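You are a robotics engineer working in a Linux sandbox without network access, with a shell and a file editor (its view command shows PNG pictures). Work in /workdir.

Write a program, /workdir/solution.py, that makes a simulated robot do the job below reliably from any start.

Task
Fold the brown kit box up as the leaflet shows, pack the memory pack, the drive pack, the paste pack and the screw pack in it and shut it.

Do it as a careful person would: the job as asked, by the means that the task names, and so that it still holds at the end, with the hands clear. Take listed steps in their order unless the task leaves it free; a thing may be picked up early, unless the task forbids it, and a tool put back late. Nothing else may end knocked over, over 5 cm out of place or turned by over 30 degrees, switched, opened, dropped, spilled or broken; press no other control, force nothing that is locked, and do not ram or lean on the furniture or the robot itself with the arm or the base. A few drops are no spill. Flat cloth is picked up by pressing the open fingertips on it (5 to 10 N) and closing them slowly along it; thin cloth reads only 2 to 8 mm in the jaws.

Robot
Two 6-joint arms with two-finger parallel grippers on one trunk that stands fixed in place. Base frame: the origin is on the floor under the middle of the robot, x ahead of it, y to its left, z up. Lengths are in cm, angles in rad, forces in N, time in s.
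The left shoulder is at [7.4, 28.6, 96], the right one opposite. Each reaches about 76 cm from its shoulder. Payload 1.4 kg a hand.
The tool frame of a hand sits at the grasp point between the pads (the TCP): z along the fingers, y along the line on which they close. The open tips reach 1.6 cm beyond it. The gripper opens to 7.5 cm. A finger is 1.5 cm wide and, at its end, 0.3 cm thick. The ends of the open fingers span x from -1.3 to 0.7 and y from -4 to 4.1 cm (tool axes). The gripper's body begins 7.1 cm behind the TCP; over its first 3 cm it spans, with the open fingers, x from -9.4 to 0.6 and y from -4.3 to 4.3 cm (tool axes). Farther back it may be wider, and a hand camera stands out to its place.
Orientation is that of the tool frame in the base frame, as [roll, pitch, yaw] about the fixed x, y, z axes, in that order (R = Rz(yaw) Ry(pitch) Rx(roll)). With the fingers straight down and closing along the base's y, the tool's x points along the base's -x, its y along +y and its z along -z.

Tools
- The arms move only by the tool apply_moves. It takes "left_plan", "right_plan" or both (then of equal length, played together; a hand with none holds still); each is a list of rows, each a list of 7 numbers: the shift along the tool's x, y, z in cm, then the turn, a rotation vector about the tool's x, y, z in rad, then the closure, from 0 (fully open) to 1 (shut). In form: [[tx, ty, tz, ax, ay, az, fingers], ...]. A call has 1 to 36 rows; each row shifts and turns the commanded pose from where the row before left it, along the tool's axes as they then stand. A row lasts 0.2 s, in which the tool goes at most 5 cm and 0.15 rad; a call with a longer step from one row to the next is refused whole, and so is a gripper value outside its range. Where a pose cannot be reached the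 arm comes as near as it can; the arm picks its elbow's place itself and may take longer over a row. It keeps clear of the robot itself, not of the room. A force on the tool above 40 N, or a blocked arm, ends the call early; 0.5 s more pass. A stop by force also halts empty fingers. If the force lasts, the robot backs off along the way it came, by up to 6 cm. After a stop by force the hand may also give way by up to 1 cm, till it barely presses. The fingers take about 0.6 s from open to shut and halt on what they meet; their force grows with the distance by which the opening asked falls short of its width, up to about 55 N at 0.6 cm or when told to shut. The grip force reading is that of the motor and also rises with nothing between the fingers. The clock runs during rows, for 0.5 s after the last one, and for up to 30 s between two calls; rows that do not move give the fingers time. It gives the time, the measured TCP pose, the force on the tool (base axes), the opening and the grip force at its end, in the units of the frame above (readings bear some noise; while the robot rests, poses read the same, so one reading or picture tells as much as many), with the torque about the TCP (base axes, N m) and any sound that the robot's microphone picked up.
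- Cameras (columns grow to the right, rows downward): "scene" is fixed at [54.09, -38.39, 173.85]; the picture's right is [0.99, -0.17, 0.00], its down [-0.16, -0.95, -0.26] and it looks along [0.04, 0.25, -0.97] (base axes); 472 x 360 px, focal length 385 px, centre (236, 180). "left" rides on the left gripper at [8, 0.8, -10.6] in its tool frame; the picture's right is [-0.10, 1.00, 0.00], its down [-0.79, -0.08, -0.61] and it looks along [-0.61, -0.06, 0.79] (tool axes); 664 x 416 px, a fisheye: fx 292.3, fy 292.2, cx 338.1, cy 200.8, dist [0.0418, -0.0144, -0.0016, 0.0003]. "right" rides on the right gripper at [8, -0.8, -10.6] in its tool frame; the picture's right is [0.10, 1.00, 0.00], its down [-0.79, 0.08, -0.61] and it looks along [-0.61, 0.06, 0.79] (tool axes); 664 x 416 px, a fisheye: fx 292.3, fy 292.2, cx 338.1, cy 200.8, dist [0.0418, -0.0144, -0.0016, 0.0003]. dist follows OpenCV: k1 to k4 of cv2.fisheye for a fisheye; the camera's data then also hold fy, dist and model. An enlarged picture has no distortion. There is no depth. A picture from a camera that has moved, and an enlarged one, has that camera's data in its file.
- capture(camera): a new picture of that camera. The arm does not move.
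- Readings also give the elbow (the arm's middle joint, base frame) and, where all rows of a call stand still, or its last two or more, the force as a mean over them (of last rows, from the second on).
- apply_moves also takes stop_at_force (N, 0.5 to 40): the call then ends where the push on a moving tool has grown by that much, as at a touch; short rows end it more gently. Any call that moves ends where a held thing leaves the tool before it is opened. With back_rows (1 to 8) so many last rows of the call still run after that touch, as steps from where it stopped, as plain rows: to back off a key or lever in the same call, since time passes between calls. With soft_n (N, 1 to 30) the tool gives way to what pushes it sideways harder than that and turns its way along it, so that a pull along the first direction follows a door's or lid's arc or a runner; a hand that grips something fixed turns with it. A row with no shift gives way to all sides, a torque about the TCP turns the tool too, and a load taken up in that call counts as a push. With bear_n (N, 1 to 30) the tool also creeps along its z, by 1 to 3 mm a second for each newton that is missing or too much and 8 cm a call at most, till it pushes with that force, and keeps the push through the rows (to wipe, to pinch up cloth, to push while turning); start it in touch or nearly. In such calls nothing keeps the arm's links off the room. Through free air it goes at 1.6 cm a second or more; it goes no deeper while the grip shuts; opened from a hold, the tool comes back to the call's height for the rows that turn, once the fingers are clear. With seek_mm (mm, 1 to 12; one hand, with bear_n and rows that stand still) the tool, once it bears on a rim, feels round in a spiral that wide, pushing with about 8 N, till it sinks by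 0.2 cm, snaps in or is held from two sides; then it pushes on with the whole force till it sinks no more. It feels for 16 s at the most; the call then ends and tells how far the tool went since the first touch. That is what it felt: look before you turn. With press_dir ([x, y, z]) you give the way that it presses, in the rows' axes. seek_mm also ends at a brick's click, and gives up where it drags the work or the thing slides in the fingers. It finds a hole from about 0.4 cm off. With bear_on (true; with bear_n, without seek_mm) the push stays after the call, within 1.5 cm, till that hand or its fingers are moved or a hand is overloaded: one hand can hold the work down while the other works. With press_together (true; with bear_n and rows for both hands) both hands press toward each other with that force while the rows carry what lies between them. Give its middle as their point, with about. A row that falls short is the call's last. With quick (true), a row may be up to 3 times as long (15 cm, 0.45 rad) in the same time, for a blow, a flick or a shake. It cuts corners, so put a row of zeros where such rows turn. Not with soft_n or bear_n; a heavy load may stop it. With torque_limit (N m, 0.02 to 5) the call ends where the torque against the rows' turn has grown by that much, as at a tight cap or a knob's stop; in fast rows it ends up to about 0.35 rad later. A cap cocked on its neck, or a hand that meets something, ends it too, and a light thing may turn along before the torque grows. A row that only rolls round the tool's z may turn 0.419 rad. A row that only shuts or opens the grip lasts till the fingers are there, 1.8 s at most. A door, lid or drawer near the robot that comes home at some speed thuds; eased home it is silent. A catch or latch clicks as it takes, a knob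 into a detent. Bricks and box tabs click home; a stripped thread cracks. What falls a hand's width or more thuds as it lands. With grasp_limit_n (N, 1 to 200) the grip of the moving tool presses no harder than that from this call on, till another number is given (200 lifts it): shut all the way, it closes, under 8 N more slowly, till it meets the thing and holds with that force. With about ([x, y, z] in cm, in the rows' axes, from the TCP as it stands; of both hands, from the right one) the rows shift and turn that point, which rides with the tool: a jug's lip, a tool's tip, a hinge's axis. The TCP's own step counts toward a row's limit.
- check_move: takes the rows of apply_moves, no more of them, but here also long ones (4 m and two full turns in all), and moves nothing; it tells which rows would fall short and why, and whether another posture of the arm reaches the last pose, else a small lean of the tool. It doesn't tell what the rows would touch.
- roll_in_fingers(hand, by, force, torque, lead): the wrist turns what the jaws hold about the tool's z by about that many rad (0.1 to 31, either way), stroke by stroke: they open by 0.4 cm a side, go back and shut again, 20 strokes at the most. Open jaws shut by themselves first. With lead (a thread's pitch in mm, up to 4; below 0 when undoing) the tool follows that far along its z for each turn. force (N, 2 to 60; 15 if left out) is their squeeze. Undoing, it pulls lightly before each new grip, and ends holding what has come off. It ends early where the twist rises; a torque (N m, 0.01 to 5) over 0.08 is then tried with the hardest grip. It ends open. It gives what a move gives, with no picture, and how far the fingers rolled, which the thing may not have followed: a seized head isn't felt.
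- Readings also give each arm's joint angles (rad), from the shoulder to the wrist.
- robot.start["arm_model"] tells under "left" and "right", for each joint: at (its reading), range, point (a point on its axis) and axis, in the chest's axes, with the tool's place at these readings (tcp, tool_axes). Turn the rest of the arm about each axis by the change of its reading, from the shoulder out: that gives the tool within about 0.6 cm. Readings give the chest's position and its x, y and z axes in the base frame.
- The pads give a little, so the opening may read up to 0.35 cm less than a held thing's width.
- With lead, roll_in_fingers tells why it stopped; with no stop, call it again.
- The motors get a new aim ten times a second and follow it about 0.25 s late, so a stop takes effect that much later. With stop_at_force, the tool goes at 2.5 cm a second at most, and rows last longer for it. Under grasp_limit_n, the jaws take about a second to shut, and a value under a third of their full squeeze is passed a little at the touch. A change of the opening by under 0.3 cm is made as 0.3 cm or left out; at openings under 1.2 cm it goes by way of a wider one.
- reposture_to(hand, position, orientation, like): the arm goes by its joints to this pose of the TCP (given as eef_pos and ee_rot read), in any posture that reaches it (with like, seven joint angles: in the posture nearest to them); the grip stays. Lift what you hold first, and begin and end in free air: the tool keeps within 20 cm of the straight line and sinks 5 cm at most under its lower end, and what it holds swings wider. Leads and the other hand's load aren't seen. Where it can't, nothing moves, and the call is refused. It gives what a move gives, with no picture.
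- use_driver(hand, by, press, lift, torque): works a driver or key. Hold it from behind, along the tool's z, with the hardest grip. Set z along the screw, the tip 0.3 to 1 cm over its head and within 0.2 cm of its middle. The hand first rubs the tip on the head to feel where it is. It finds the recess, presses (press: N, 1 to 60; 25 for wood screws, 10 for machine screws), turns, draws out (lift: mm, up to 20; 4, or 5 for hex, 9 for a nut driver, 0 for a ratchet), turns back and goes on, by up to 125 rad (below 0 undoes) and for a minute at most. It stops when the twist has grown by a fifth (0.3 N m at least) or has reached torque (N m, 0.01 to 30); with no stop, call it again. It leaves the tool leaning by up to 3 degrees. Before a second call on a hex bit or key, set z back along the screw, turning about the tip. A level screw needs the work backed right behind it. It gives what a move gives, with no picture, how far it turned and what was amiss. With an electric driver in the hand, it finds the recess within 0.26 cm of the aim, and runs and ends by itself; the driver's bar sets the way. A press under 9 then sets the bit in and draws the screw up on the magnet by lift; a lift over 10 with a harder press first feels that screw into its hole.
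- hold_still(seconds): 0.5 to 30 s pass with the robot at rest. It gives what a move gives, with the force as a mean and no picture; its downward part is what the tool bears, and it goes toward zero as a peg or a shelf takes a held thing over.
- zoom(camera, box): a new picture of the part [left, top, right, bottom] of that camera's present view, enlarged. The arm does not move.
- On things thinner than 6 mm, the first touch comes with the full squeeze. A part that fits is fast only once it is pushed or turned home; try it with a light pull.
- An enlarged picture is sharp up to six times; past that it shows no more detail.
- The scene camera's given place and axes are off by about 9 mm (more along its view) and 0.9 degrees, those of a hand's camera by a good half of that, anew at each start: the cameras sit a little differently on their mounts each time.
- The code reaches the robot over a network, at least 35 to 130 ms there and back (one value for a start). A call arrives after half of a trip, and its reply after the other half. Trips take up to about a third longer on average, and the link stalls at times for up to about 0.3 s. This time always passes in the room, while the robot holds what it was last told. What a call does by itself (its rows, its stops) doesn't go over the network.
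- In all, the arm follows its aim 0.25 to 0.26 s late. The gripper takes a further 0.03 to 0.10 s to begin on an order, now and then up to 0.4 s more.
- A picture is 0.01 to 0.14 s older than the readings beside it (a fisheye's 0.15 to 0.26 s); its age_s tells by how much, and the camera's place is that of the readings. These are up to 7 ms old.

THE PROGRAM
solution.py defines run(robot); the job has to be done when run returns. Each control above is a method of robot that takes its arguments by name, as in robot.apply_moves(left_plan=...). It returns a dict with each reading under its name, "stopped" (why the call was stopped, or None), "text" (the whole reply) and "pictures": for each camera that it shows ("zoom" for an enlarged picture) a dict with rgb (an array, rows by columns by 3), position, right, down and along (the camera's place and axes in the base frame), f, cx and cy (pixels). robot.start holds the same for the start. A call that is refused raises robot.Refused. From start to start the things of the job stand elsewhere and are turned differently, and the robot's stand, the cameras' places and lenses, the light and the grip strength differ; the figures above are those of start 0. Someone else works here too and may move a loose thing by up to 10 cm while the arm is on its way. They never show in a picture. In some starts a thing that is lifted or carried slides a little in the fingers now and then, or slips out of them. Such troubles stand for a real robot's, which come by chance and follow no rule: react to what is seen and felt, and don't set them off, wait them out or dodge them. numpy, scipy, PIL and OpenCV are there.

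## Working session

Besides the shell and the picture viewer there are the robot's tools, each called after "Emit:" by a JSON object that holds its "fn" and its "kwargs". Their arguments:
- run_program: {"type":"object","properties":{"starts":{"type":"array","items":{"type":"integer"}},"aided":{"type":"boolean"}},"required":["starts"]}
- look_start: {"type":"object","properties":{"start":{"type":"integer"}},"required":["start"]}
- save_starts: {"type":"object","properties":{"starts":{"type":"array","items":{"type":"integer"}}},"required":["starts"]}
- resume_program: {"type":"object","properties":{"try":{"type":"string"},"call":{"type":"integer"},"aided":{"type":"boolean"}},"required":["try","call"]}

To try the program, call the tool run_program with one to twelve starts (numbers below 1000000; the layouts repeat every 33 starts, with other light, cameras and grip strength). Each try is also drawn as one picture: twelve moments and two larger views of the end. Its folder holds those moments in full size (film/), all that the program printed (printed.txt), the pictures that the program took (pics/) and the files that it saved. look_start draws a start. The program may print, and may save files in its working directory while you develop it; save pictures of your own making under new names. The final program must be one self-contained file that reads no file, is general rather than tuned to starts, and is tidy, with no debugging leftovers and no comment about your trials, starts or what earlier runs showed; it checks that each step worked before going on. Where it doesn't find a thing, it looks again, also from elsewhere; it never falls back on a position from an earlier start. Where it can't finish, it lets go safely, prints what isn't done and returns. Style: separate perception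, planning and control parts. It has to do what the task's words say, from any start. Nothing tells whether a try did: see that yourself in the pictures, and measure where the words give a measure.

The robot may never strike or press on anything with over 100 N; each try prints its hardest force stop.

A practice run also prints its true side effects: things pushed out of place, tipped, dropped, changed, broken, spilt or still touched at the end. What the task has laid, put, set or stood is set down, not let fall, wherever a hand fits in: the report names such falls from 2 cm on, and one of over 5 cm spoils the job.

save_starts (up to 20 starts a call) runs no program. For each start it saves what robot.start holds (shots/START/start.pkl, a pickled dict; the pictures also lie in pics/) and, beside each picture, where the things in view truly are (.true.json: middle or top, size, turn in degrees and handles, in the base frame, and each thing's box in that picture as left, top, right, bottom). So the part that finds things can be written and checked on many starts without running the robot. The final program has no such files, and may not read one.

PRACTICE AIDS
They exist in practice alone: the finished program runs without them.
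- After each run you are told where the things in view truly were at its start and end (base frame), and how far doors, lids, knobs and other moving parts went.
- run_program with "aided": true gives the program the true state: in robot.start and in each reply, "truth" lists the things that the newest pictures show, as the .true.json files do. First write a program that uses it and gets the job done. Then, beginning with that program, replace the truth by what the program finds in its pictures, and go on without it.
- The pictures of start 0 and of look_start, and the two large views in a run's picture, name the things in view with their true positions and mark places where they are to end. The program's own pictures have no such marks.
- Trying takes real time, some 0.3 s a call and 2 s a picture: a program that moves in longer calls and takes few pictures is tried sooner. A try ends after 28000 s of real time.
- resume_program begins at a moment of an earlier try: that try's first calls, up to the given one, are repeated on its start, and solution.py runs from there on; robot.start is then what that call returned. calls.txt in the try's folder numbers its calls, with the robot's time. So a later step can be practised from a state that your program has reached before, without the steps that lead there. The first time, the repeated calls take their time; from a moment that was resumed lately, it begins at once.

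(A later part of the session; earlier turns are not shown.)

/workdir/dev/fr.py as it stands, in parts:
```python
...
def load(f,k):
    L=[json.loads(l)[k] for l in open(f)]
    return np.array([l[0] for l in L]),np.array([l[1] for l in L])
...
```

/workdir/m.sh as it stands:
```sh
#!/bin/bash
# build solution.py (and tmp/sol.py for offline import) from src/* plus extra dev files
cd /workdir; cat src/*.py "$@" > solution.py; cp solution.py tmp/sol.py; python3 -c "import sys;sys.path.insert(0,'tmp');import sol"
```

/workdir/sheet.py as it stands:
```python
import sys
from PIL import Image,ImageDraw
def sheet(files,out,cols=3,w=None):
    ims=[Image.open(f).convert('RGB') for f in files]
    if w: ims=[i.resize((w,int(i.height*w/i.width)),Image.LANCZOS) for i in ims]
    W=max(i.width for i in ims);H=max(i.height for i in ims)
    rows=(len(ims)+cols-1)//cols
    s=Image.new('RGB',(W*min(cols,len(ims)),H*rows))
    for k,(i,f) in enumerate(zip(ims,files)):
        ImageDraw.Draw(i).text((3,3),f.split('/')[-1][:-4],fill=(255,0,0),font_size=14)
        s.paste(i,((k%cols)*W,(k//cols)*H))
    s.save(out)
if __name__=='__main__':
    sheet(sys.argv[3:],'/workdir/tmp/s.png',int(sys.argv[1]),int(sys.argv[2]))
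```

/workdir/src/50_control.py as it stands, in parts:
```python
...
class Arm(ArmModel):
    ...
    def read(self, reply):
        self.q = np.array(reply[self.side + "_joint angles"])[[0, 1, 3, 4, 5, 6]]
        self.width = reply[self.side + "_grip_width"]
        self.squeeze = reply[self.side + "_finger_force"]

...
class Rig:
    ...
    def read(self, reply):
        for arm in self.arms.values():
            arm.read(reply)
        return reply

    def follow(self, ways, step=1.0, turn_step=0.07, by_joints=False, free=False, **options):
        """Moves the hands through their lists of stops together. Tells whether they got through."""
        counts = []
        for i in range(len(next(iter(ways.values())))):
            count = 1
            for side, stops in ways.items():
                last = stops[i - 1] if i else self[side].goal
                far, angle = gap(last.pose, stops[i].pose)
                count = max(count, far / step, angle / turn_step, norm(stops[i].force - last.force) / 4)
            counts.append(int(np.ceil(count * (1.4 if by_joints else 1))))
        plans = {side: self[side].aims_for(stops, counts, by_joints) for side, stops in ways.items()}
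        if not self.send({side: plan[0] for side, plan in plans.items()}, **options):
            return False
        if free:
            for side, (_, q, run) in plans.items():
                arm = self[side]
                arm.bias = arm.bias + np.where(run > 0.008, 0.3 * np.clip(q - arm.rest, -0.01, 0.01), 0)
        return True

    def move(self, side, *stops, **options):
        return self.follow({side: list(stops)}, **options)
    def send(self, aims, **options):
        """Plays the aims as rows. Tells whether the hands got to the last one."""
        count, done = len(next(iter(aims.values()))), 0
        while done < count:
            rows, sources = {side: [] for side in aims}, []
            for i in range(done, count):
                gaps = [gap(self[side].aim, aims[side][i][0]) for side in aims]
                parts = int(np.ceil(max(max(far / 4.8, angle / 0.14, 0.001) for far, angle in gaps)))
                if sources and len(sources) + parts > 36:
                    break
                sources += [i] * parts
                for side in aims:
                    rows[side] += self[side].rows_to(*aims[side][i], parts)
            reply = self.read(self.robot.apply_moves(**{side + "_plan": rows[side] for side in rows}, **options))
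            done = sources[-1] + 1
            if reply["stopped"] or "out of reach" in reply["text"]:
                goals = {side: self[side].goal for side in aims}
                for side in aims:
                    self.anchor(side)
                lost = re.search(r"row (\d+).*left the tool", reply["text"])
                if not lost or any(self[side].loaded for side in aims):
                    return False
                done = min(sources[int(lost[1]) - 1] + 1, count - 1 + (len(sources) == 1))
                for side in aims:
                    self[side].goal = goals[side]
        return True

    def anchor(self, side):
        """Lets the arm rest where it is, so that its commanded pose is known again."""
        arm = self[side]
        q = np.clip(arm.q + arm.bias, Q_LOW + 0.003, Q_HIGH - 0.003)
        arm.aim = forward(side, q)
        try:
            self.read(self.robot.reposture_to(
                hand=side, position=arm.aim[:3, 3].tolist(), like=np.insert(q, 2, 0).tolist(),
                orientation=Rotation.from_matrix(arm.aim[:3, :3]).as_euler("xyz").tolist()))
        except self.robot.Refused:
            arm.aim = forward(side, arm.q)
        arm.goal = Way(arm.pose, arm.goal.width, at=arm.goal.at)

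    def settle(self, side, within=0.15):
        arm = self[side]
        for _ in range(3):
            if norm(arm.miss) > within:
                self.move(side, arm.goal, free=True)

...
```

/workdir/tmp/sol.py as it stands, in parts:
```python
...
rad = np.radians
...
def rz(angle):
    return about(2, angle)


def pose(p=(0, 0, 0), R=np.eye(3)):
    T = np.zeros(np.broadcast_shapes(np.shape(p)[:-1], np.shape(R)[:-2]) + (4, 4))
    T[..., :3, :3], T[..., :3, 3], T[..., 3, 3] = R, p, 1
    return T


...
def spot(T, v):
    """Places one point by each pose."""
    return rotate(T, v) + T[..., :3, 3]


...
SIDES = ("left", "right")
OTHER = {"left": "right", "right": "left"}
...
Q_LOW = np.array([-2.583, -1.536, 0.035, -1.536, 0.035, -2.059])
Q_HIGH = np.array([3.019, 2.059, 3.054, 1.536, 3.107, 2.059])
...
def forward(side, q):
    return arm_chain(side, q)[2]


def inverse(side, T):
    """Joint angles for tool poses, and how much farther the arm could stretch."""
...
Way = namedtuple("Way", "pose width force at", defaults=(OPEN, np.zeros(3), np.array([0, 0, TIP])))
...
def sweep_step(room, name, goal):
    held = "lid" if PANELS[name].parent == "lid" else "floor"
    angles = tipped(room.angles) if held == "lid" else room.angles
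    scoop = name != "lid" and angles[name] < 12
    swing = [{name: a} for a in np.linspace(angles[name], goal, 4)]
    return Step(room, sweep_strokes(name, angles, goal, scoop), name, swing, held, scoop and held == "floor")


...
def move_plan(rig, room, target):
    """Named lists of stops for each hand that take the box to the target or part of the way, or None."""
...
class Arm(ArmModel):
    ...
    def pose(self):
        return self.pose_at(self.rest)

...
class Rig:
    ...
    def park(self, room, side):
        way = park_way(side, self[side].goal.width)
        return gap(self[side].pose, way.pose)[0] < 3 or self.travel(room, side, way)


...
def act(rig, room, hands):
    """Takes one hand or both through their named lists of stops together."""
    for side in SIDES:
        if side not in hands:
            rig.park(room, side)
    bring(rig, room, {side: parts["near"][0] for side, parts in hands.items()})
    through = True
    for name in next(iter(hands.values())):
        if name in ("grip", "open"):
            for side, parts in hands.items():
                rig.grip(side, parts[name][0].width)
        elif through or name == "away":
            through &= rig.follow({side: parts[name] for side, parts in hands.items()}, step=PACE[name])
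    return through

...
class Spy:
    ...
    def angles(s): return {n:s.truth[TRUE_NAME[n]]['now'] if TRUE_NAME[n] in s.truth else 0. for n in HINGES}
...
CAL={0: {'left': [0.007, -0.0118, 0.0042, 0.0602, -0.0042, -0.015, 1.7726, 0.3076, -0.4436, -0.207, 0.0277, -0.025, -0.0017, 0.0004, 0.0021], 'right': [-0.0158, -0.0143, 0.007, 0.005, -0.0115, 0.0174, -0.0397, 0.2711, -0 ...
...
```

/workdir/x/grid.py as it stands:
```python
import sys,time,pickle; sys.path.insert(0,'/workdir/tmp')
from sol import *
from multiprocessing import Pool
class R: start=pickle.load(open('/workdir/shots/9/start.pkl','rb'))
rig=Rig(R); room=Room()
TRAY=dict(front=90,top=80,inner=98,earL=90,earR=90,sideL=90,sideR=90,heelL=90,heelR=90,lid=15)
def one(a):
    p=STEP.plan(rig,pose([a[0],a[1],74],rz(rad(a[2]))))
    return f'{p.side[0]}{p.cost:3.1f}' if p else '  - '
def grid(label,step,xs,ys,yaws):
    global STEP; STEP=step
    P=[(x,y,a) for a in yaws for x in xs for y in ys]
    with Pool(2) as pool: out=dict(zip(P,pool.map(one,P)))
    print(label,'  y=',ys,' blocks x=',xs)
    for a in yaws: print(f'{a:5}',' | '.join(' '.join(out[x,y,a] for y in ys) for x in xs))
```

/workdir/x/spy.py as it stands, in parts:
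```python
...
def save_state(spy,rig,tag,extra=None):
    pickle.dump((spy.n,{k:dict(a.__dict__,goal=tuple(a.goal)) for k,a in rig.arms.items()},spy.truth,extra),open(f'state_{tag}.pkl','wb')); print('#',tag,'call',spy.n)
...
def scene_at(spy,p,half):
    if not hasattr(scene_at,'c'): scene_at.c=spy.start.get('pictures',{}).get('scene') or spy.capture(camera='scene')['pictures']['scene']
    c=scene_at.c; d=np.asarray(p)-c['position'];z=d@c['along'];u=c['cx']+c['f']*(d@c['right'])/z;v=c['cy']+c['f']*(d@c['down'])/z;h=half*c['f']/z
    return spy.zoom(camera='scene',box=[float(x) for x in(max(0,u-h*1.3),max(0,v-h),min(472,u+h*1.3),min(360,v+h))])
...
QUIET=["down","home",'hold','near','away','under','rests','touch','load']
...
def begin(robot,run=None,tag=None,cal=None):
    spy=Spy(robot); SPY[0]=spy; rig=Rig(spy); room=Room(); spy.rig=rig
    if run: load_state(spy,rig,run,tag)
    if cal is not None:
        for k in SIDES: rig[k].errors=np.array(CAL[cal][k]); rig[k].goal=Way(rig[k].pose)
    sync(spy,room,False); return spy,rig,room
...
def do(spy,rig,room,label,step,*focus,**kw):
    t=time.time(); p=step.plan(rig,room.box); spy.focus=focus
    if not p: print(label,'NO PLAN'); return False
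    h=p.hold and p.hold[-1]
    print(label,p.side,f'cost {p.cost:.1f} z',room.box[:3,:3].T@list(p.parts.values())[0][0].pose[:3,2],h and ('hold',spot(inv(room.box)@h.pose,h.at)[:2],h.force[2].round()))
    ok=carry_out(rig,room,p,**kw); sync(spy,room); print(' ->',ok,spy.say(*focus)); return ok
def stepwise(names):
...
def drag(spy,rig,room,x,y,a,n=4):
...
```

```bash
cd /workdir; cat maps2.py | head -40; cat maps.py | head -30; python3 - <<'EOF'
import json,glob
for f in sorted(glob.glob('shots/9/pics/*scene*.true.json')+glob.glob('shots/9/*scene*.true.json'))[:1]:
    d=json.load(open(f)); 
    d=d if isinstance(d,list) else d.get('things',d)
    for t in d:
        if 'brown kit box ' not in t['name']: print(t)
EOF
```

```text
import pickle,json,numpy as np,cv2,sys
sys.path.insert(0,'dev')
from box0 import *
from maps import truth
S=2.7
tiles=[]
X0,Y0,A0=map(float,sys.argv[1:4])
for n in range(33):
    s=pickle.load(open(f'shots/{n}/start.pkl','rb'));p=s['pictures']['scene']
    ys=50-np.arange(int(85*S))/S; xs=85-np.arange(int(80*S))/S
    X,Y=np.meshgrid(xs,ys,indexing='ij')
    d=np.stack([X,Y,0*X+74],-1)-p['position']
    z=d@p['along'];u=p['cx']+p['f']*(d@p['right'])/z;v=p['cy']+p['f']*(d@p['down'])/z
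    im=cv2.remap(p['rgb'],u.astype('f4'),v.astype('f4'),cv2.INTER_LINEAR)
    px=lambda x,y:(int((50-y)*S),int((85-x)*S))
    B=pose([X0,Y0,0],rz(np.radians(A0)))
    for k in NAMES:
        P=apply(B,[(*q,0) for q in PANELS[k][3]]); cv2.polylines(im,[np.array([px(*q[:2]) for q in P])],True,(255,255,0) if k!='base' else (255,0,0),1)
    cv2.putText(im,str(n),(5,20),0,0.7,(255,0,0),2)
    tiles.append(im)
tiles+=[0*tiles[0]]*2
im=np.vstack([np.hstack(tiles[i*7:i*7+7]) for i in range(5)])
cv2.imwrite('tmp/s.png',im[...,::-1])
import pickle,json,numpy as np,cv2
def truth(n):
    T={}
    for c in ['scene','left','right']:
        for t in json.load(open(f'shots/{n}/pics/000_{c}.true.json'))['things']: T[t['name']]=t
    return T
if __name__=='__main__':
  S=2.6
  tiles=[]
  for n in range(33):
    s=pickle.load(open(f'shots/{n}/start.pkl','rb'));p=s['pictures']['scene']
    ys=60-np.arange(int(120*S))/S; xs=100-np.arange(int(100*S))/S
    X,Y=np.meshgrid(xs,ys,indexing='ij')
    d=np.stack([X,Y,0*X+74],-1)-p['position']
    z=d@p['along'];u=p['cx']+p['f']*(d@p['right'])/z;v=p['cy']+p['f']*(d@p['down'])/z
    im=cv2.remap(p['rgb'],u.astype('f4'),v.astype('f4'),cv2.INTER_LINEAR)
    px=lambda x,y:(int((60-y)*S),int((100-x)*S))
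    for y in (30,-30):
        cv2.circle(im,px(6,y),int(48*S),(255,0,255),1);cv2.circle(im,px(6,y),int(66*S),(0,255,0),1)
    cv2.circle(im,px(40,0),3,(255,0,0),-1)
    cv2.putText(im,str(n),(5,20),0,0.7,(255,0,0),2)
    tiles.append(im)
    T=truth(n)
    print(n,[ (round(np.hypot(T[k]['centre'][0]-6,T[k]['centre'][1]-30)),round(np.hypot(T[k]['centre'][0]-6,T[k]['centre'][1]+30))) for k in ('brown kit box','drive pack','memory pack','paste pack','screw pack')])
  tiles+=[0*tiles[0]]*3
  im=np.vstack([np.hstack(tiles[i*6:i*6+6]) for i in range(6)])
  cv2.imwrite('tmp/s.png',im[...,::-1])
{'name': 'brown kit box', 'centre': [45.8, 12.2, 74.1], 'size': [18.3, 12.3, 0.3], 'yaw': -29.0, 'tilt': 0, 'foot_top_z': [74.0, 74.3], 'box': [110, 94, 194, 158]}
{'name': 'memory pack', 'centre': [63.8, -6.5, 75.2], 'size': [8.5, 4.2, 1.7], 'yaw': -46.0, 'tilt': 0, 'foot_top_z': [74.4, 76.1], 'box': [210, 165, 247, 199]}
{'name': 'drive pack', 'centre': [68.8, -1.6, 75.2], 'size': [9.8, 4.0, 1.7], 'yaw': -46.0, 'tilt': 0, 'foot_top_z': [74.4, 76.1], 'box': [226, 144, 266, 180]}
{'name': 'paste pack', 'centre': [58.7, -11.3, 75.3], 'size': [8.0, 2.8, 1.8], 'yaw': -46.0, 'tilt': 0, 'foot_top_z': [74.4, 76.2], 'box': [194, 188, 226, 218]}
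{'name': 'screw pack', 'centre': [53.8, -15.9, 75.3], 'size': [5.0, 3.4, 1.8], 'yaw': -46.0, 'tilt': 0, 'foot_top_z': [74.4, 76.2], 'box': [179, 212, 204, 236]}
```

```bash
cd /workdir; python3 maps2.py 31 8 -50
```

```text
(no output)
```

View /workdir/tmp/s.png

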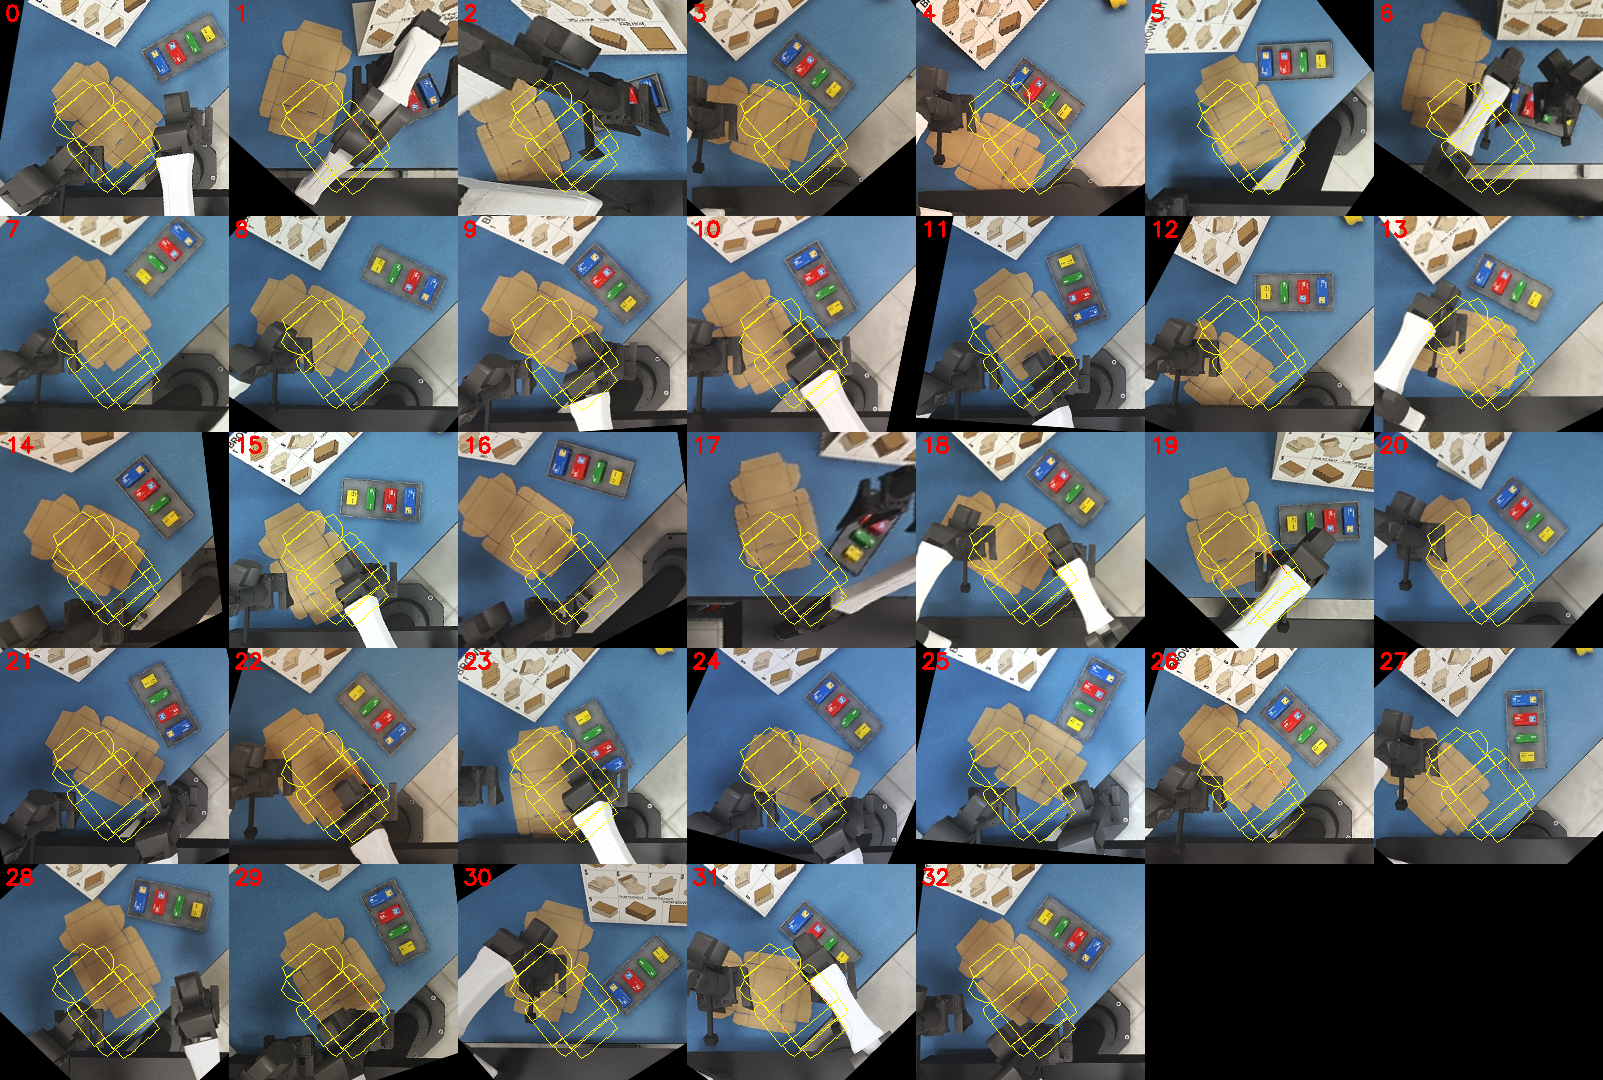

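```bash
cd /workdir; cat > x/t1.py <<'EOF'
def run(robot):
    spy,rig,room=begin(robot,'051_start9','tuck'); QUIET[:]=['near','hold']
    drag(spy,rig,room,31,7,-53)
    save_state(spy,rig,'placed')
    for n in ('wingL','wingR','flap'):
        do(spy,rig,room,n,sweep_step(room,n,172),n,'lid','back',dwell=8)
        save_state(spy,rig,n)
    for k in SIDES: rig.park(room,k)
    scene_at(spy,spot(room.box,[0,8,0]),16)
EOF
./m.sh x/spy.py x/t1.py
```

```text
(no output)
```

Emit:
{"fn": "resume_program", "kwargs": {"try": "051_start9", "call": 259, "aided": true}}

```text
start 9: the program ran to its end; ended at 666 s after 44 calls; force stops 0; side effects: none; picture: runs/052_start9/film.png
truly, at the start (base frame, cm): brown kit box middle [45.8, 12.2, 74.1], turned -29.0 degrees; memory pack middle [63.8, -6.5, 75.2], turned -46.0 degrees; brown kit box inside top [45.9, 12.3, 74.3], turned -29.0 degrees; drive pack middle [68.8, -1.6, 75.2], turned -46.0 degrees; paste pack middle [58.7, -11.3, 75.3], turned -46.0 degrees; screw pack middle [53.8, -15.9, 75.3], turned -46.0 degrees; brown kit box left front ear middle [31.5, 10.2, 74.1], turned to -0.0 degrees (shut 90.0, open 0.0); brown kit box left side middle [35.8, 17.8, 74.1], turned to 0.0 degrees (shut 90.0, open 0.0); brown kit box front wall middle [41.7, 4.7, 74.1], turned to -0.0 degrees (shut 90.0, open 0.0); brown kit box wall top middle [40.3, 2.3, 74.1], turned to -0.0 degrees (shut 90.0, open 0.0); brown kit box inner wall middle [39.0, -0.1, 74.1], turned to -0.0 degrees (shut 90.0, open 0.0); brown kit box left back ear middle [39.9, 25.2, 74.1], turned to 0.0 degrees (shut 90.0, open 0.0); brown kit box back wall middle [50.0, 19.7, 74.1], turned to -0.0 degrees (shut 90.0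, open 0.0); brown kit box right front ear middle [51.7, -1.1, 74.1], turned to -0.0 degrees (shut 90.0, open 0.0); brown kit box left lid wing middle [45.0, 32.0, 74.1], turned to 0.0 degrees (shut 90.0, open 0.0); brown kit box right side middle [55.9, 6.5, 74.1], turned to 0.0 degrees (shut 90.0, open 0.0)
truly, at the end (base frame, cm): brown kit box middle [42.5, 5.5, 74.2], turned -31.0 degrees; memory pack middle [63.8, -6.5, 75.2], turned -46.0 degrees; brown kit box inside top [42.6, 5.7, 74.3], turned -31.0 degrees; drive pack middle [68.8, -1.6, 75.2], turned -46.0 degrees; paste pack middle [58.7, -11.3, 75.3], turned -46.0 degrees; screw pack middle [53.8, -15.9, 75.3], turned -46.0 degrees; brown kit box left lid wing middle [42.1, 25.3, 75.6], turned to 0.1 degrees (shut 90.0, open 0.0); brown kit box left back ear middle [39.9, 13.8, 76.6], turned to 91.7 degrees (shut 90.0, open 0.0); brown kit box lid flap middle [54.7, 26.0, 77.5], turned to 1.1 degrees (shut 90.0, open 0.0); brown kit box left side middle [34.6, 10.2, 76.6], turned to 89.7 degrees (shut 90.0, open 0.0); brown kit box lid middle [50.9, 19.7, 75.6], turned to 15.1 degrees (shut 90.0, open 0.0); brown kit box back wall middle [46.9, 12.9, 74.2], turned to -0.8 degrees (shut 90.0, open 0.0); brown kit box right back ear middle [51.0, 7.2, 76.6], turned to 90.7 degrees (shut 90.0, open 0.0); brown kit box wall top middle [39.5, 0.5, 79.0], turned to 80.5 degrees (shut 90.0, open 0.0); brown kit box inner wall middle [39.7, 0.8, 76.7], turned to 98.5 degrees (shut 90.0, open 0.0); brown kit box front wall middle [39.3, 0.2, 76.6], turned to 89.5 degrees (shut 90.0, open 0.0)
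truly, parts that move: brown kit box left front ear turns from 90 (shut) to 0 (open) degrees: -0 at the start, -0 to -0 on the way, -0 at the end; brown kit box left side turns from 90 (shut) to 0 (open) degrees: 0 at the start, 0 to 89.7 on the way, 89.7 at the end; brown kit box front wall turns from 90 (shut) to 0 (open) degrees: -0 at the start, -0 to 89.6 on the way, 89.5 at the end; brown kit box wall top turns from 90 (shut) to 0 (open) degrees: -0 at the start, -0 to 80.5 on the way, 80.5 at the end; brown kit box inner wall turns from 90 (shut) to 0 (open) degrees: -0 at the start, -0 to 102.3 on the way, 98.5 at the end; brown kit box left back ear turns from 90 (shut) to 0 (open) degrees: 0 at the start, 0 to 91.7 on the way, 91.7 at the end; brown kit box back wall turns from 90 (shut) to 0 (open) degrees: -0 at the start, -1 to -0 on the way, -0.8 at the end; brown kit box right front ear turns from 90 (shut) to 0 (open) degrees: -0 at the start, -0 to -0 on the way, -0 at the end
drag True {'left': [-9.0, 3.0]} True 0.0s (31, 7, -53) -> [40.1,7.2,-28] lid=15 sideL=89 sideR=89
drag True {'left': [-9.0, 3.0]} True 0.0s (31, 7, -53) -> [41.1,6.7,-28] lid=16 sideL=90 sideR=89
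drag True {'left': [-9.0, 3.0]} True 0.0s (31, 7, -53) -> [40.9,6.7,-28] lid=16 sideL=90 sideR=89
drag True {'left': [-9.0, 3.0]} True 0.0s (31, 7, -53) -> [41.9,6.2,-27] lid=16 sideL=90 sideR=89
# placed call 287
wingL left cost 2.3 z [ 0.61 -0.35 -0.71] ('hold', array([ 0. , 13.5]), np.float64(-11.0))
   under   miss [ 1.22 -0.7   1.24] felt [-3.1  1.3 -4. ] w7.5 [42.5,5.7,-31] lid=16
   over    miss [ 0.76 -0.16  0.39] felt [-2.   0.7 -4.8] w7.5 [42.7,5.8,-31 TILT14] lid=15
   away    miss [ 0.8  -0.24  1.49] felt [ 0.2 -0.9 -6.6] w7.5 [42.7,5.8,-31 TILT14] lid=15
 -> True [42.5,5.5,-31] lid=15
# wingL call 300
wingR NO PLAN
# wingR call 300
flap NO PLAN
# flap call 300
```

View /workdir/runs/052_start9/film.png

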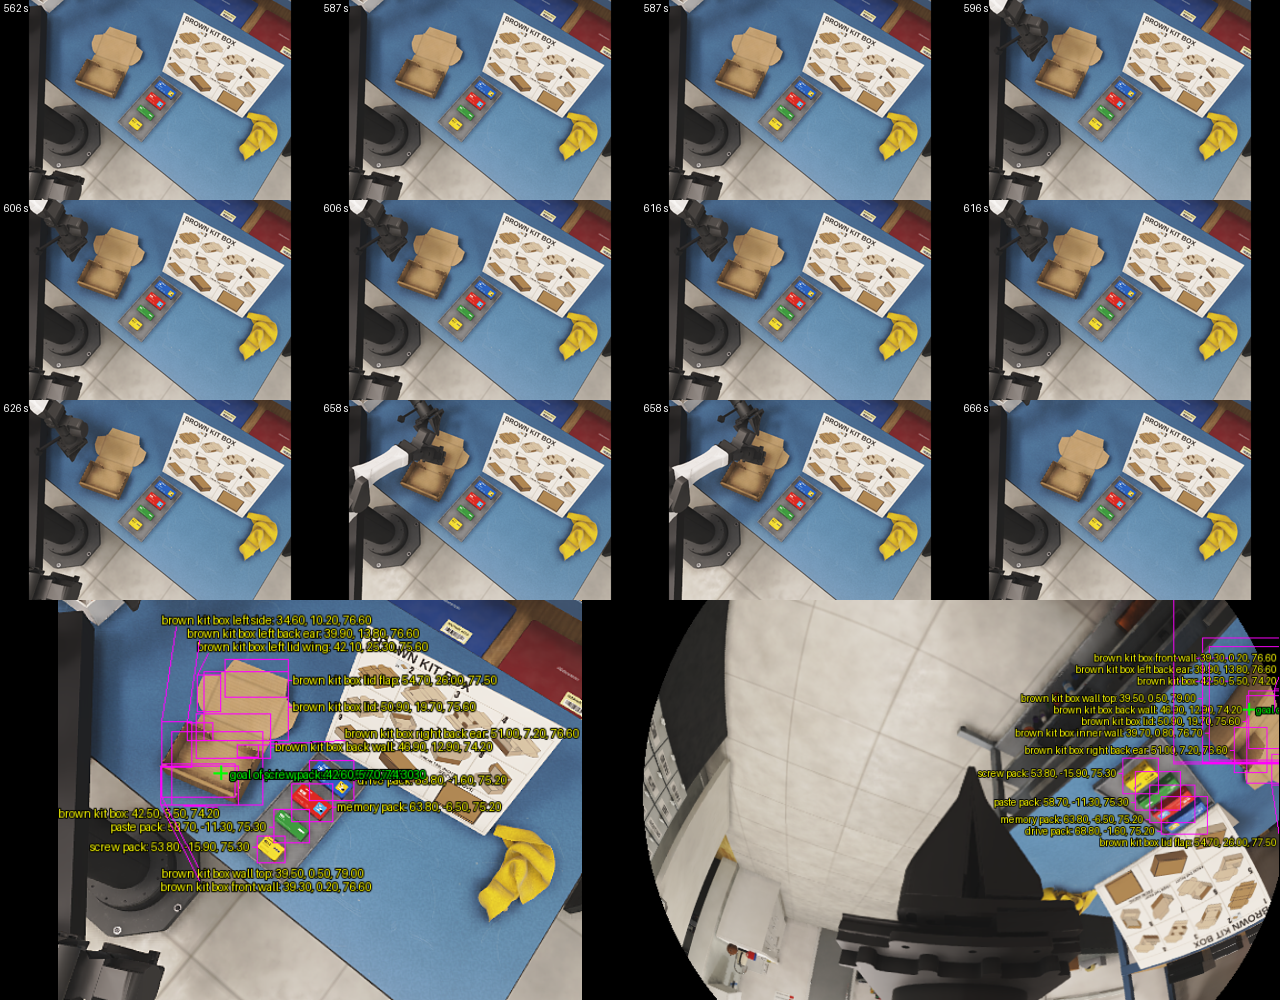

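```bash
cd /workdir; sed -n 259,304p runs/052_start9/calls.txt | tr '\n' ';'; cat > tmp/q.py <<'EOF'
import sys,pickle; sys.path.insert(0,'/workdir/x')
from grid import *
room.angles.update(TRAY); room.box=pose([40.1,7.2,74],rz(rad(-28)))
for k in SIDES: rig[k].errors=np.array(CAL[9][k])
p=move_plan(rig,room,pose([31,7,74],rz(rad(-53))))
for s,parts in p.items():
    for n,ws in parts.items():
        for w in ws: print(n,spot(w.pose,w.at),w.width,w.pose[:3,2])
EOF
python3 tmp/q.py
```

```text
259 586.5 s capture;260 589.0 s apply_moves;261 590.8 s apply_moves;262 591.7 s apply_moves;263 594.1 s apply_moves;264 595.1 s apply_moves;265 596.3 s apply_moves;266 596.4 s capture;267 598.9 s apply_moves;268 600.7 s apply_moves;269 601.7 s apply_moves;270 604.0 s apply_moves;271 605.0 s apply_moves;272 606.2 s apply_moves;273 606.3 s capture;274 608.8 s apply_moves;275 610.6 s apply_moves;276 611.6 s apply_moves;277 614.0 s apply_moves;278 614.9 s apply_moves;279 616.1 s apply_moves;280 616.2 s capture;281 618.7 s apply_moves;282 620.5 s apply_moves;283 621.6 s apply_moves;284 624.0 s apply_moves;285 625.0 s apply_moves;286 626.4 s apply_moves;287 626.4 s capture;288 629.0 s apply_moves;289 633.6 s apply_moves;290 636.6 s apply_moves;291 637.4 s apply_moves;292 638.1 s apply_moves;293 638.9 s apply_moves;294 640.5 s apply_moves;295 642.7 s apply_moves;296 646.0 s apply_moves;297 654.6 s hold_still;298 656.2 s apply_moves;299 658.4 s apply_moves;300 658.4 s capture;301 661.9 s apply_moves;302 666.3 s apply_moves;303 666.4 s zoom;near [33.43 14.14 80.3 ] 3.0 [-0.  0. -1.]
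near [33.43 14.14 76.8 ] 3.0 [-0.  0. -1.]
grip [33.43 14.14 76.8 ] 0.0 [-0.  0. -1.]
drag [33.43 14.14 76.8 ] 0.0 [-0.  0. -1.]
drag [31.95 14.78 76.8 ] 0.0 [-0.  0. -1.]
drag [30.54 15.32 76.8 ] 0.0 [-0.  0. -1.]
drag [29.19 15.77 76.8 ] 0.0 [-0.  0. -1.]
drag [27.89 16.11 76.8 ] 0.0 [-0.  0. -1.]
open [27.89 16.11 76.8 ] 3.0 [-0.  0. -1.]
away [27.89 16.11 80.3 ] 3.0 [-0.  0. -1.]
```

```bash
cd /workdir; python3 - <<'EOF'
s=open('src/50_control.py').read()
s=s.replace('''        if free:
            for side, (_, q, run) in plans.items():
                arm = self[side]
                arm.bias''','''        if free:
            for side, (_, q, run) in plans.items():
                arm = self[side]
                if np.abs(q - arm.rest).max() > 0.03:
                    self.anchor(side)
                    return False
                arm.bias''')
s=s.replace('''                for side in aims:
                    self.anchor(side)
                lost''','''                for side in SIDES:
                    if side in aims:
                        self.anchor(side)
                    elif reply["stopped"]:
                        self.command(side, self[side].aim)
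                lost''')
s=s[:s.index('    def anchor(self, side):')]+'''    def command(self, side, T):
        """Tells the arm its pose anew; a stop may have changed it."""
        arm = self[side]
        try:
            self.read(self.robot.reposture_to(
                hand=side, position=T[:3, 3].tolist(), like=np.insert(inverse(side, T)[0], 2, 0).tolist(),
                orientation=Rotation.from_matrix(T[:3, :3]).as_euler("xyz").tolist()))
            arm.aim = T
        except self.robot.Refused:
            arm.aim = forward(side, arm.q)

    def anchor(self, side):
        """Lets the arm rest where it is."""
        arm = self[side]
        self.command(side, forward(side, np.clip(arm.q + arm.bias, Q_LOW + 0.003, Q_HIGH - 0.003)))
        arm.goal = Way(arm.pose, arm.goal.width, at=arm.goal.at)

'''+s[s.index('    def settle(self'):]
s=s.replace('''            arm.read(reply)
        return reply''','''            arm.read(reply)
        self.heard += " ".join(re.findall(r"heard: (.*)", reply.get("text", "")))
        return reply''')
open('src/50_control.py','w').write(s)
EOF
cat > x/t1.py <<'EOF'
def run(robot):
    spy,rig,room=begin(robot,'051_start9','tuck'); QUIET[:]=['near','hold']
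    for k in SIDES: print(k,rig[k].miss); rig[k].bias=np.array([0,-0.003,0,0,0,0]); rig.anchor(k)
    drag(spy,rig,room,31,7,-53)
    save_state(spy,rig,'placed')
    for n in ('wingL','wingR','flap'):
        do(spy,rig,room,n,sweep_step(room,n,172),n,'lid','back',dwell=8)
        save_state(spy,rig,n)
    for k in SIDES: rig.park(room,k)
    scene_at(spy,spot(room.box,[0,8,0]),16)
EOF
./m.sh x/spy.py x/t1.py
```

```text
(no output)
```

Emit:
{"fn": "resume_program", "kwargs": {"try": "051_start9", "call": 259, "aided": true}}

```text
start 9: the program ran to its end; ended at 698 s after 49 calls; force stops 0; side effects: none; picture: runs/053_start9/film.png
truly, at the start (base frame, cm): brown kit box middle [45.8, 12.2, 74.1], turned -29.0 degrees; memory pack middle [63.8, -6.5, 75.2], turned -46.0 degrees; brown kit box inside top [45.9, 12.3, 74.3], turned -29.0 degrees; drive pack middle [68.8, -1.6, 75.2], turned -46.0 degrees; paste pack middle [58.7, -11.3, 75.3], turned -46.0 degrees; screw pack middle [53.8, -15.9, 75.3], turned -46.0 degrees; brown kit box left front ear middle [31.5, 10.2, 74.1], turned to -0.0 degrees (shut 90.0, open 0.0); brown kit box left side middle [35.8, 17.8, 74.1], turned to 0.0 degrees (shut 90.0, open 0.0); brown kit box front wall middle [41.7, 4.7, 74.1], turned to -0.0 degrees (shut 90.0, open 0.0); brown kit box wall top middle [40.3, 2.3, 74.1], turned to -0.0 degrees (shut 90.0, open 0.0); brown kit box inner wall middle [39.0, -0.1, 74.1], turned to -0.0 degrees (shut 90.0, open 0.0); brown kit box left back ear middle [39.9, 25.2, 74.1], turned to 0.0 degrees (shut 90.0, open 0.0); brown kit box back wall middle [50.0, 19.7, 74.1], turned to -0.0 degrees (shut 90.0, open 0.0); brown kit box right front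 ear middle [51.7, -1.1, 74.1], turned to -0.0 degrees (shut 90.0, open 0.0); brown kit box left lid wing middle [45.0, 32.0, 74.1], turned to 0.0 degrees (shut 90.0, open 0.0); brown kit box right side middle [55.9, 6.5, 74.1], turned to 0.0 degrees (shut 90.0, open 0.0)
truly, at the end (base frame, cm): brown kit box middle [32.8, 1.9, 74.2], turned -15.0 degrees; memory pack middle [63.8, -6.5, 75.2], turned -46.0 degrees; brown kit box inside top [32.8, 2.0, 74.3], turned -15.0 degrees; drive pack middle [68.8, -1.6, 75.2], turned -46.0 degrees; paste pack middle [58.7, -11.3, 75.3], turned -46.0 degrees; screw pack middle [53.8, -15.9, 75.3], turned -46.0 degrees; brown kit box lid flap middle [38.8, 24.5, 78.7], turned to 1.3 degrees (shut 90.0, open 0.0); brown kit box left lid wing middle [28.8, 19.4, 77.8], turned to 102.2 degrees (shut 90.0, open 0.0); brown kit box lid middle [36.9, 17.6, 76.1], turned to 19.9 degrees (shut 90.0, open 0.0); brown kit box right lid wing middle [46.7, 15.0, 77.1], turned to 36.5 degrees (shut 90.0, open 0.0); brown kit box left back ear middle [28.0, 9.1, 76.6], turned to 91.6 degrees (shut 90.0, open 0.0); brown kit box back wall middle [35.0, 10.2, 74.2], turned to -0.3 degrees (shut 90.0, open 0.0); brown kit box wall top middle [31.3, -3.8, 79.0], turned to 80.5 degrees (shut 90.0, open 0.0); brown kit box front wall middle [31.2, -4.1, 76.6], turned to 89.5 degrees (shut 90.0, open 0.0); brown kit box right back ear middle [40.5, 5.8, 76.6], turned to 90.6 degrees (shut 90.0, open 0.0); brown kit box left side middle [23.9, 4.2, 76.6], turned to 89.5 degrees (shut 90.0, open 0.0)
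truly, parts that move: brown kit box left front ear turns from 90 (shut) to 0 (open) degrees: -0 at the start, -0 to -0 on the way, -0 at the end; brown kit box left side turns from 90 (shut) to 0 (open) degrees: 0 at the start, 0 to 89.6 on the way, 89.5 at the end; brown kit box front wall turns from 90 (shut) to 0 (open) degrees: -0 at the start, -0 to 89.5 on the way, 89.5 at the end; brown kit box wall top turns from 90 (shut) to 0 (open) degrees: -0 at the start, -0 to 80.5 on the way, 80.5 at the end; brown kit box inner wall turns from 90 (shut) to 0 (open) degrees: -0 at the start, -0 to 98.5 on the way, 98.5 at the end; brown kit box left back ear turns from 90 (shut) to 0 (open) degrees: 0 at the start, 0 to 91.7 on the way, 91.6 at the end; brown kit box back wall turns from 90 (shut) to 0 (open) degrees: -0 at the start, -1.4 to -0 on the way, -0.3 at the end; brown kit box right front ear turns from 90 (shut) to 0 (open) degrees: -0 at the start, -0 to -0 on the way, -0 at the end
left [0.44 0.72 0.01]
right [ 0.08 -0.21  0.19]
drag True {'left': [-9.0, 3.0]} True 0.0s (31, 7, -53) -> [30.7,7.2,-54] lid=16 sideL=90 sideR=89
# placed call 268
wingL left cost 1.8 z [ 0.56 -0.   -0.83] ('hold', array([-0., 16.]), np.float64(-10.0))
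   under   miss [ 0.03  0.02 -0.06] felt [-0.3 -0.1 -0. ] w7.5 [30.8,7.1,-54] lid=16
   over    miss [-0.21  0.59 -0.17] felt [ 1.4 -0.8 -4.1] w7.5 [31.1,6.9,-53 TILT13] lid=14 wingL=172
   away    miss [-0.08  0.13  0.01] felt [ 0.3 -0.2 -0.2] w7.5 [31.1,6.9,-53 TILT13] lid=14 wingL=104
 -> True [30.9,6.8,-53 TILT3] lid=12 wingL=103
# wingL call 280
wingR right cost 2.4 z [-0.41  0.71 -0.57] ('hold', array([-3.5, 19. ]), np.float64(-13.0))
   under   miss [ 0.12  0.06 -0.16] felt [-0.1  0.2 -0. ] w7.5 [30.6,7.0,-53] lid=15
   over    miss [ 3.31  0.03 -1.  ] felt [-6.2  4.5 -6.7] w7.5 [30.6,7.2,-53 TILT12] lid=14 wingR=59
   away    miss [ 2.61 -1.03 -3.73] felt [-2.3 -1.6  4.7] w7.5 [28.9,8.4,-58 TILT12] lid=13 wingR=59
 -> True [28.1,10.4,-56 TILT4] lid=17 wingR=46
# wingR call 292
flap left cost 3.5 z [ 0.71 -0.41 -0.57] ('hold', array([ 3.5, 16. ]), np.float64(-19.0))
   under   miss [-0.04 -0.14 -0.22] felt [-0.2  0.2  0.4] w7.5 [26.9,12.4,-47] lid=18
  !! 672.3 ['stopped in row 11 (right hand): the arm was blocked (hand on something outside); the commanded pose is now the measured one']
   over    miss [-2.55  1.13 -0.81] felt [ 3.  -4.2 -7.3] w7.5 [34.6,-0.1,-5 TILT5] lid=13
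   away    miss [-0.8   0.83 -1.26] felt [ 0.8 -1.2  2.8] w7.5 [33.3,2.2,-14] lid=17 flap=14
 -> True [32.8,1.9,-15] lid=21 flap=2
# flap call 305
```

```bash
cd /workdir; cat > x/t1.py <<'EOF'
def run(robot):
    spy,rig,room=begin(robot,'053_start9','wingL'); QUIET[:]=['near','hold']
    stepwise(['over'])
    old=trace; n=[0]
    def tr(name,arm):
        old(name,arm)
        if name.startswith('.'):
            n[0]+=1
            if n[0] in (3,5,7): spy.capture(camera=arm.side); spy.capture(camera=OTHER[arm.side])
    globals()['trace']=tr
    do(spy,rig,room,'wingR',sweep_step(room,'wingR',172),'wingR','lid','back',dwell=0)
EOF
./m.sh x/spy.py x/t1.py
```

```text
(no output)
```

Emit:
{"fn": "resume_program", "kwargs": {"try": "053_start9", "call": 280, "aided": true}}

```text
start 9: the program ran to its end; ended at 656 s after 27 calls; force stops 0; side effects: kit box right dust is still touched; picture: runs/054_start9/film.png
truly, at the start (base frame, cm): brown kit box middle [45.8, 12.2, 74.1], turned -29.0 degrees; memory pack middle [63.8, -6.5, 75.2], turned -46.0 degrees; brown kit box inside top [45.9, 12.3, 74.3], turned -29.0 degrees; drive pack middle [68.8, -1.6, 75.2], turned -46.0 degrees; paste pack middle [58.7, -11.3, 75.3], turned -46.0 degrees; screw pack middle [53.8, -15.9, 75.3], turned -46.0 degrees; brown kit box left front ear middle [31.5, 10.2, 74.1], turned to -0.0 degrees (shut 90.0, open 0.0); brown kit box left side middle [35.8, 17.8, 74.1], turned to 0.0 degrees (shut 90.0, open 0.0); brown kit box front wall middle [41.7, 4.7, 74.1], turned to -0.0 degrees (shut 90.0, open 0.0); brown kit box wall top middle [40.3, 2.3, 74.1], turned to -0.0 degrees (shut 90.0, open 0.0); brown kit box inner wall middle [39.0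, -0.1, 74.1], turned to -0.0 degrees (shut 90.0, open 0.0); brown kit box left back ear middle [39.9, 25.2, 74.1], turned to 0.0 degrees (shut 90.0, open 0.0); brown kit box back wall middle [50.0, 19.7, 74.1], turned to -0.0 degrees (shut 90.0, open 0.0); brown kit box right front ear middle [51.7, -1.1, 74.1], turned to -0.0 degrees (shut 90.0, open 0.0); brown kit box left lid wing middle [45.0, 32.0, 74.1], turned to 0.0 degrees (shut 90.0, open 0.0); brown kit box right side middle [55.9, 6.5, 74.1], turned to 0.0 degrees (shut 90.0, open 0.0)
truly, at the end (base frame, cm): brown kit box middle [27.9, 10.0, 74.2], turned -57.0 degrees; memory pack middle [63.8, -6.5, 75.2], turned -46.0 degrees; brown kit box inside top [28.1, 10.1, 74.3], turned -57.0 degrees; drive pack middle [68.8, -1.6, 75.2], turned -46.0 degrees; paste pack middle [58.7, -11.3, 75.3], turned -46.0 degrees; screw pack middle [53.8, -15.9, 75.3], turned -46.0 degrees; brown kit box right lid wing middle [46.7, 10.9, 77.3], turned to 61.2 degrees (shut 90.0, open 0.0); brown kit box lid flap middle [47.8, 23.0, 77.9], turned to 1.1 degrees (shut 90.0, open 0.0); brown kit box lid middle [41.7, 19.0, 75.7], turned to 17.1 degrees (shut 90.0, open 0.0); brown kit box left lid wing middle [36.9, 25.9, 77.5], turned to 101.9 degrees (shut 90.0, open 0.0); brown kit box back wall middle [35.1, 14.7, 74.2], turned to -1.1 degrees (shut 90.0, open 0.0); brown kit box right back ear middle [36.3, 7.8, 76.7], turned to 90.7 degrees (shut 90.0, open 0.0); brown kit box left back ear middle [29.2, 18.6, 76.6], turned to 91.6 degrees (shut 90.0, open 0.0); brown kit box right side middle [32.9, 2.3, 76.6], turned to 88.9 degrees (shut 90.0, open 0.0); brown kit box left side middle [22.9, 17.7, 76.6],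 turned to 89.5 degrees (shut 90.0, open 0.0); brown kit box inner wall middle [23.3, 7.0, 76.7], turned to 98.5 degrees (shut 90.0, open 0.0)
truly, parts that move: brown kit box left front ear turns from 90 (shut) to 0 (open) degrees: -0 at the start, -0 to -0 on the way, -0 at the end; brown kit box left side turns from 90 (shut) to 0 (open) degrees: 0 at the start, 0 to 89.6 on the way, 89.5 at the end; brown kit box front wall turns from 90 (shut) to 0 (open) degrees: -0 at the start, -0 to 89.5 on the way, 89.5 at the end; brown kit box wall top turns from 90 (shut) to 0 (open) degrees: -0 at the start, -0 to 80.5 on the way, 80.5 at the end; brown kit box inner wall turns from 90 (shut) to 0 (open) degrees: -0 at the start, -0 to 98.5 on the way, 98.5 at the end; brown kit box left back ear turns from 90 (shut) to 0 (open) degrees: 0 at the start, 0 to 91.7 on the way, 91.6 at the end; brown kit box back wall turns from 90 (shut) to 0 (open) degrees: -0 at the start, -1.4 to -0 on the way, -1.1 at the end; brown kit box right front ear turns from 90 (shut) to 0 (open) degrees: -0 at the start, -0 to -0 on the way, -0 at the end
wingR right cost 2.4 z [-0.41  0.71 -0.57] ('hold', array([-3.5, 19. ]), np.float64(-13.0))
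   under   miss [ 0.1  -0.03 -0.13] felt [-0.2  0.5 -0.1] w7.5 [30.6,7.0,-53] lid=15
   . 0.58 76.60 miss [ 0.31  0.08 -0.27] felt [-1.1 -1.2  4.2] w7.5 [30.6,7.1,-53 TILT12] lid=14 wingR=8
   . 1.43 76.60 miss [ 0.54  0.02 -0.68] felt [-2.2 -0.6  3.2] w7.5 [30.6,7.1,-53 TILT12] lid=14 wingR=15
   . 2.16 76.60 miss [ 0.85  0.03 -0.73] felt [-3.3 -0.   2.3] w7.5 [30.6,7.1,-53 TILT12] lid=14 wingR=25
   . 2.67 76.60 miss [ 0.6   0.01 -0.14] felt [-4.6  0.8  1.3] w7.5 [30.6,7.1,-53 TILT12] lid=14 wingR=46
   . 2.97 76.60 miss [ 0.23  0.12 -0.06] felt [-4.3  0.2  0.4] w7.5 [30.6,7.1,-53 TILT12] lid=14 wingR=62
   . 3.10 76.60 miss [ 0.02  0.1  -0.13] felt [-4.1  0.2 -0.4] w7.5 [30.6,7.1,-53 TILT12] lid=14 wingR=79
   . 3.06 76.60 miss [-0.38 -0.11 -0.3 ] felt [-3.2 -0.2 -0.8] w7.5 [30.6,7.1,-53 TILT12] lid=14 wingR=101
   . 2.85 76.60 miss [-0.07 -0.41 -0.7 ] felt [-3.5  0.1 -1.5] w7.5 [30.6,7.1,-53 TILT12] lid=14 wingR=111
   . 2.50 76.60 miss [ 0.54 -0.3  -0.77] felt [-3.8  0.3 -2.3] w7.5 [30.6,7.1,-53 TILT12] lid=14 wingR=115
   . 2.00 76.60 miss [ 1.64 -0.21 -1.3 ] felt [-4.3 -0.2 -1.9] w7.5 [30.6,7.1,-53 TILT12] lid=14 wingR=104
   . 1.38 76.60 miss [ 2.32 -0.36 -1.7 ] felt [-4.5  0.3 -2.3] w7.5 [30.6,7.1,-53 TILT12] lid=14 wingR=69
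   . 0.69 76.60 miss [ 3.18  0.03 -0.99] felt [-5.7  3.4 -6.1] w7.5 [30.6,7.1,-53 TILT12] lid=14 wingR=68
   over    miss [ 3.18  0.03 -0.99] felt [-5.7  3.4 -6.1] w7.5 [30.6,7.1,-53 TILT12] lid=14 wingR=68
   away    miss [ 2.73 -1.05 -3.74] felt [-2.6 -1.4  4.5] w7.5 [29.1,8.2,-57 TILT12] lid=13 wingR=65
 -> True [27.9,10.0,-57] lid=17 wingR=61
```

```bash
cd /workdir; ls runs/054_start9/pics/*.png; python3 sheet.py 2 660 $(ls runs/054_start9/pics/*{left,right}.png | sort | tail -4)
```

```text
runs/054_start9/pics/338_scene.png
runs/054_start9/pics/348_right.png
runs/054_start9/pics/349_left.png
runs/054_start9/pics/352_right.png
runs/054_start9/pics/353_left.png
runs/054_start9/pics/356_right.png
runs/054_start9/pics/357_left.png
runs/054_start9/pics/365_scene.png
```

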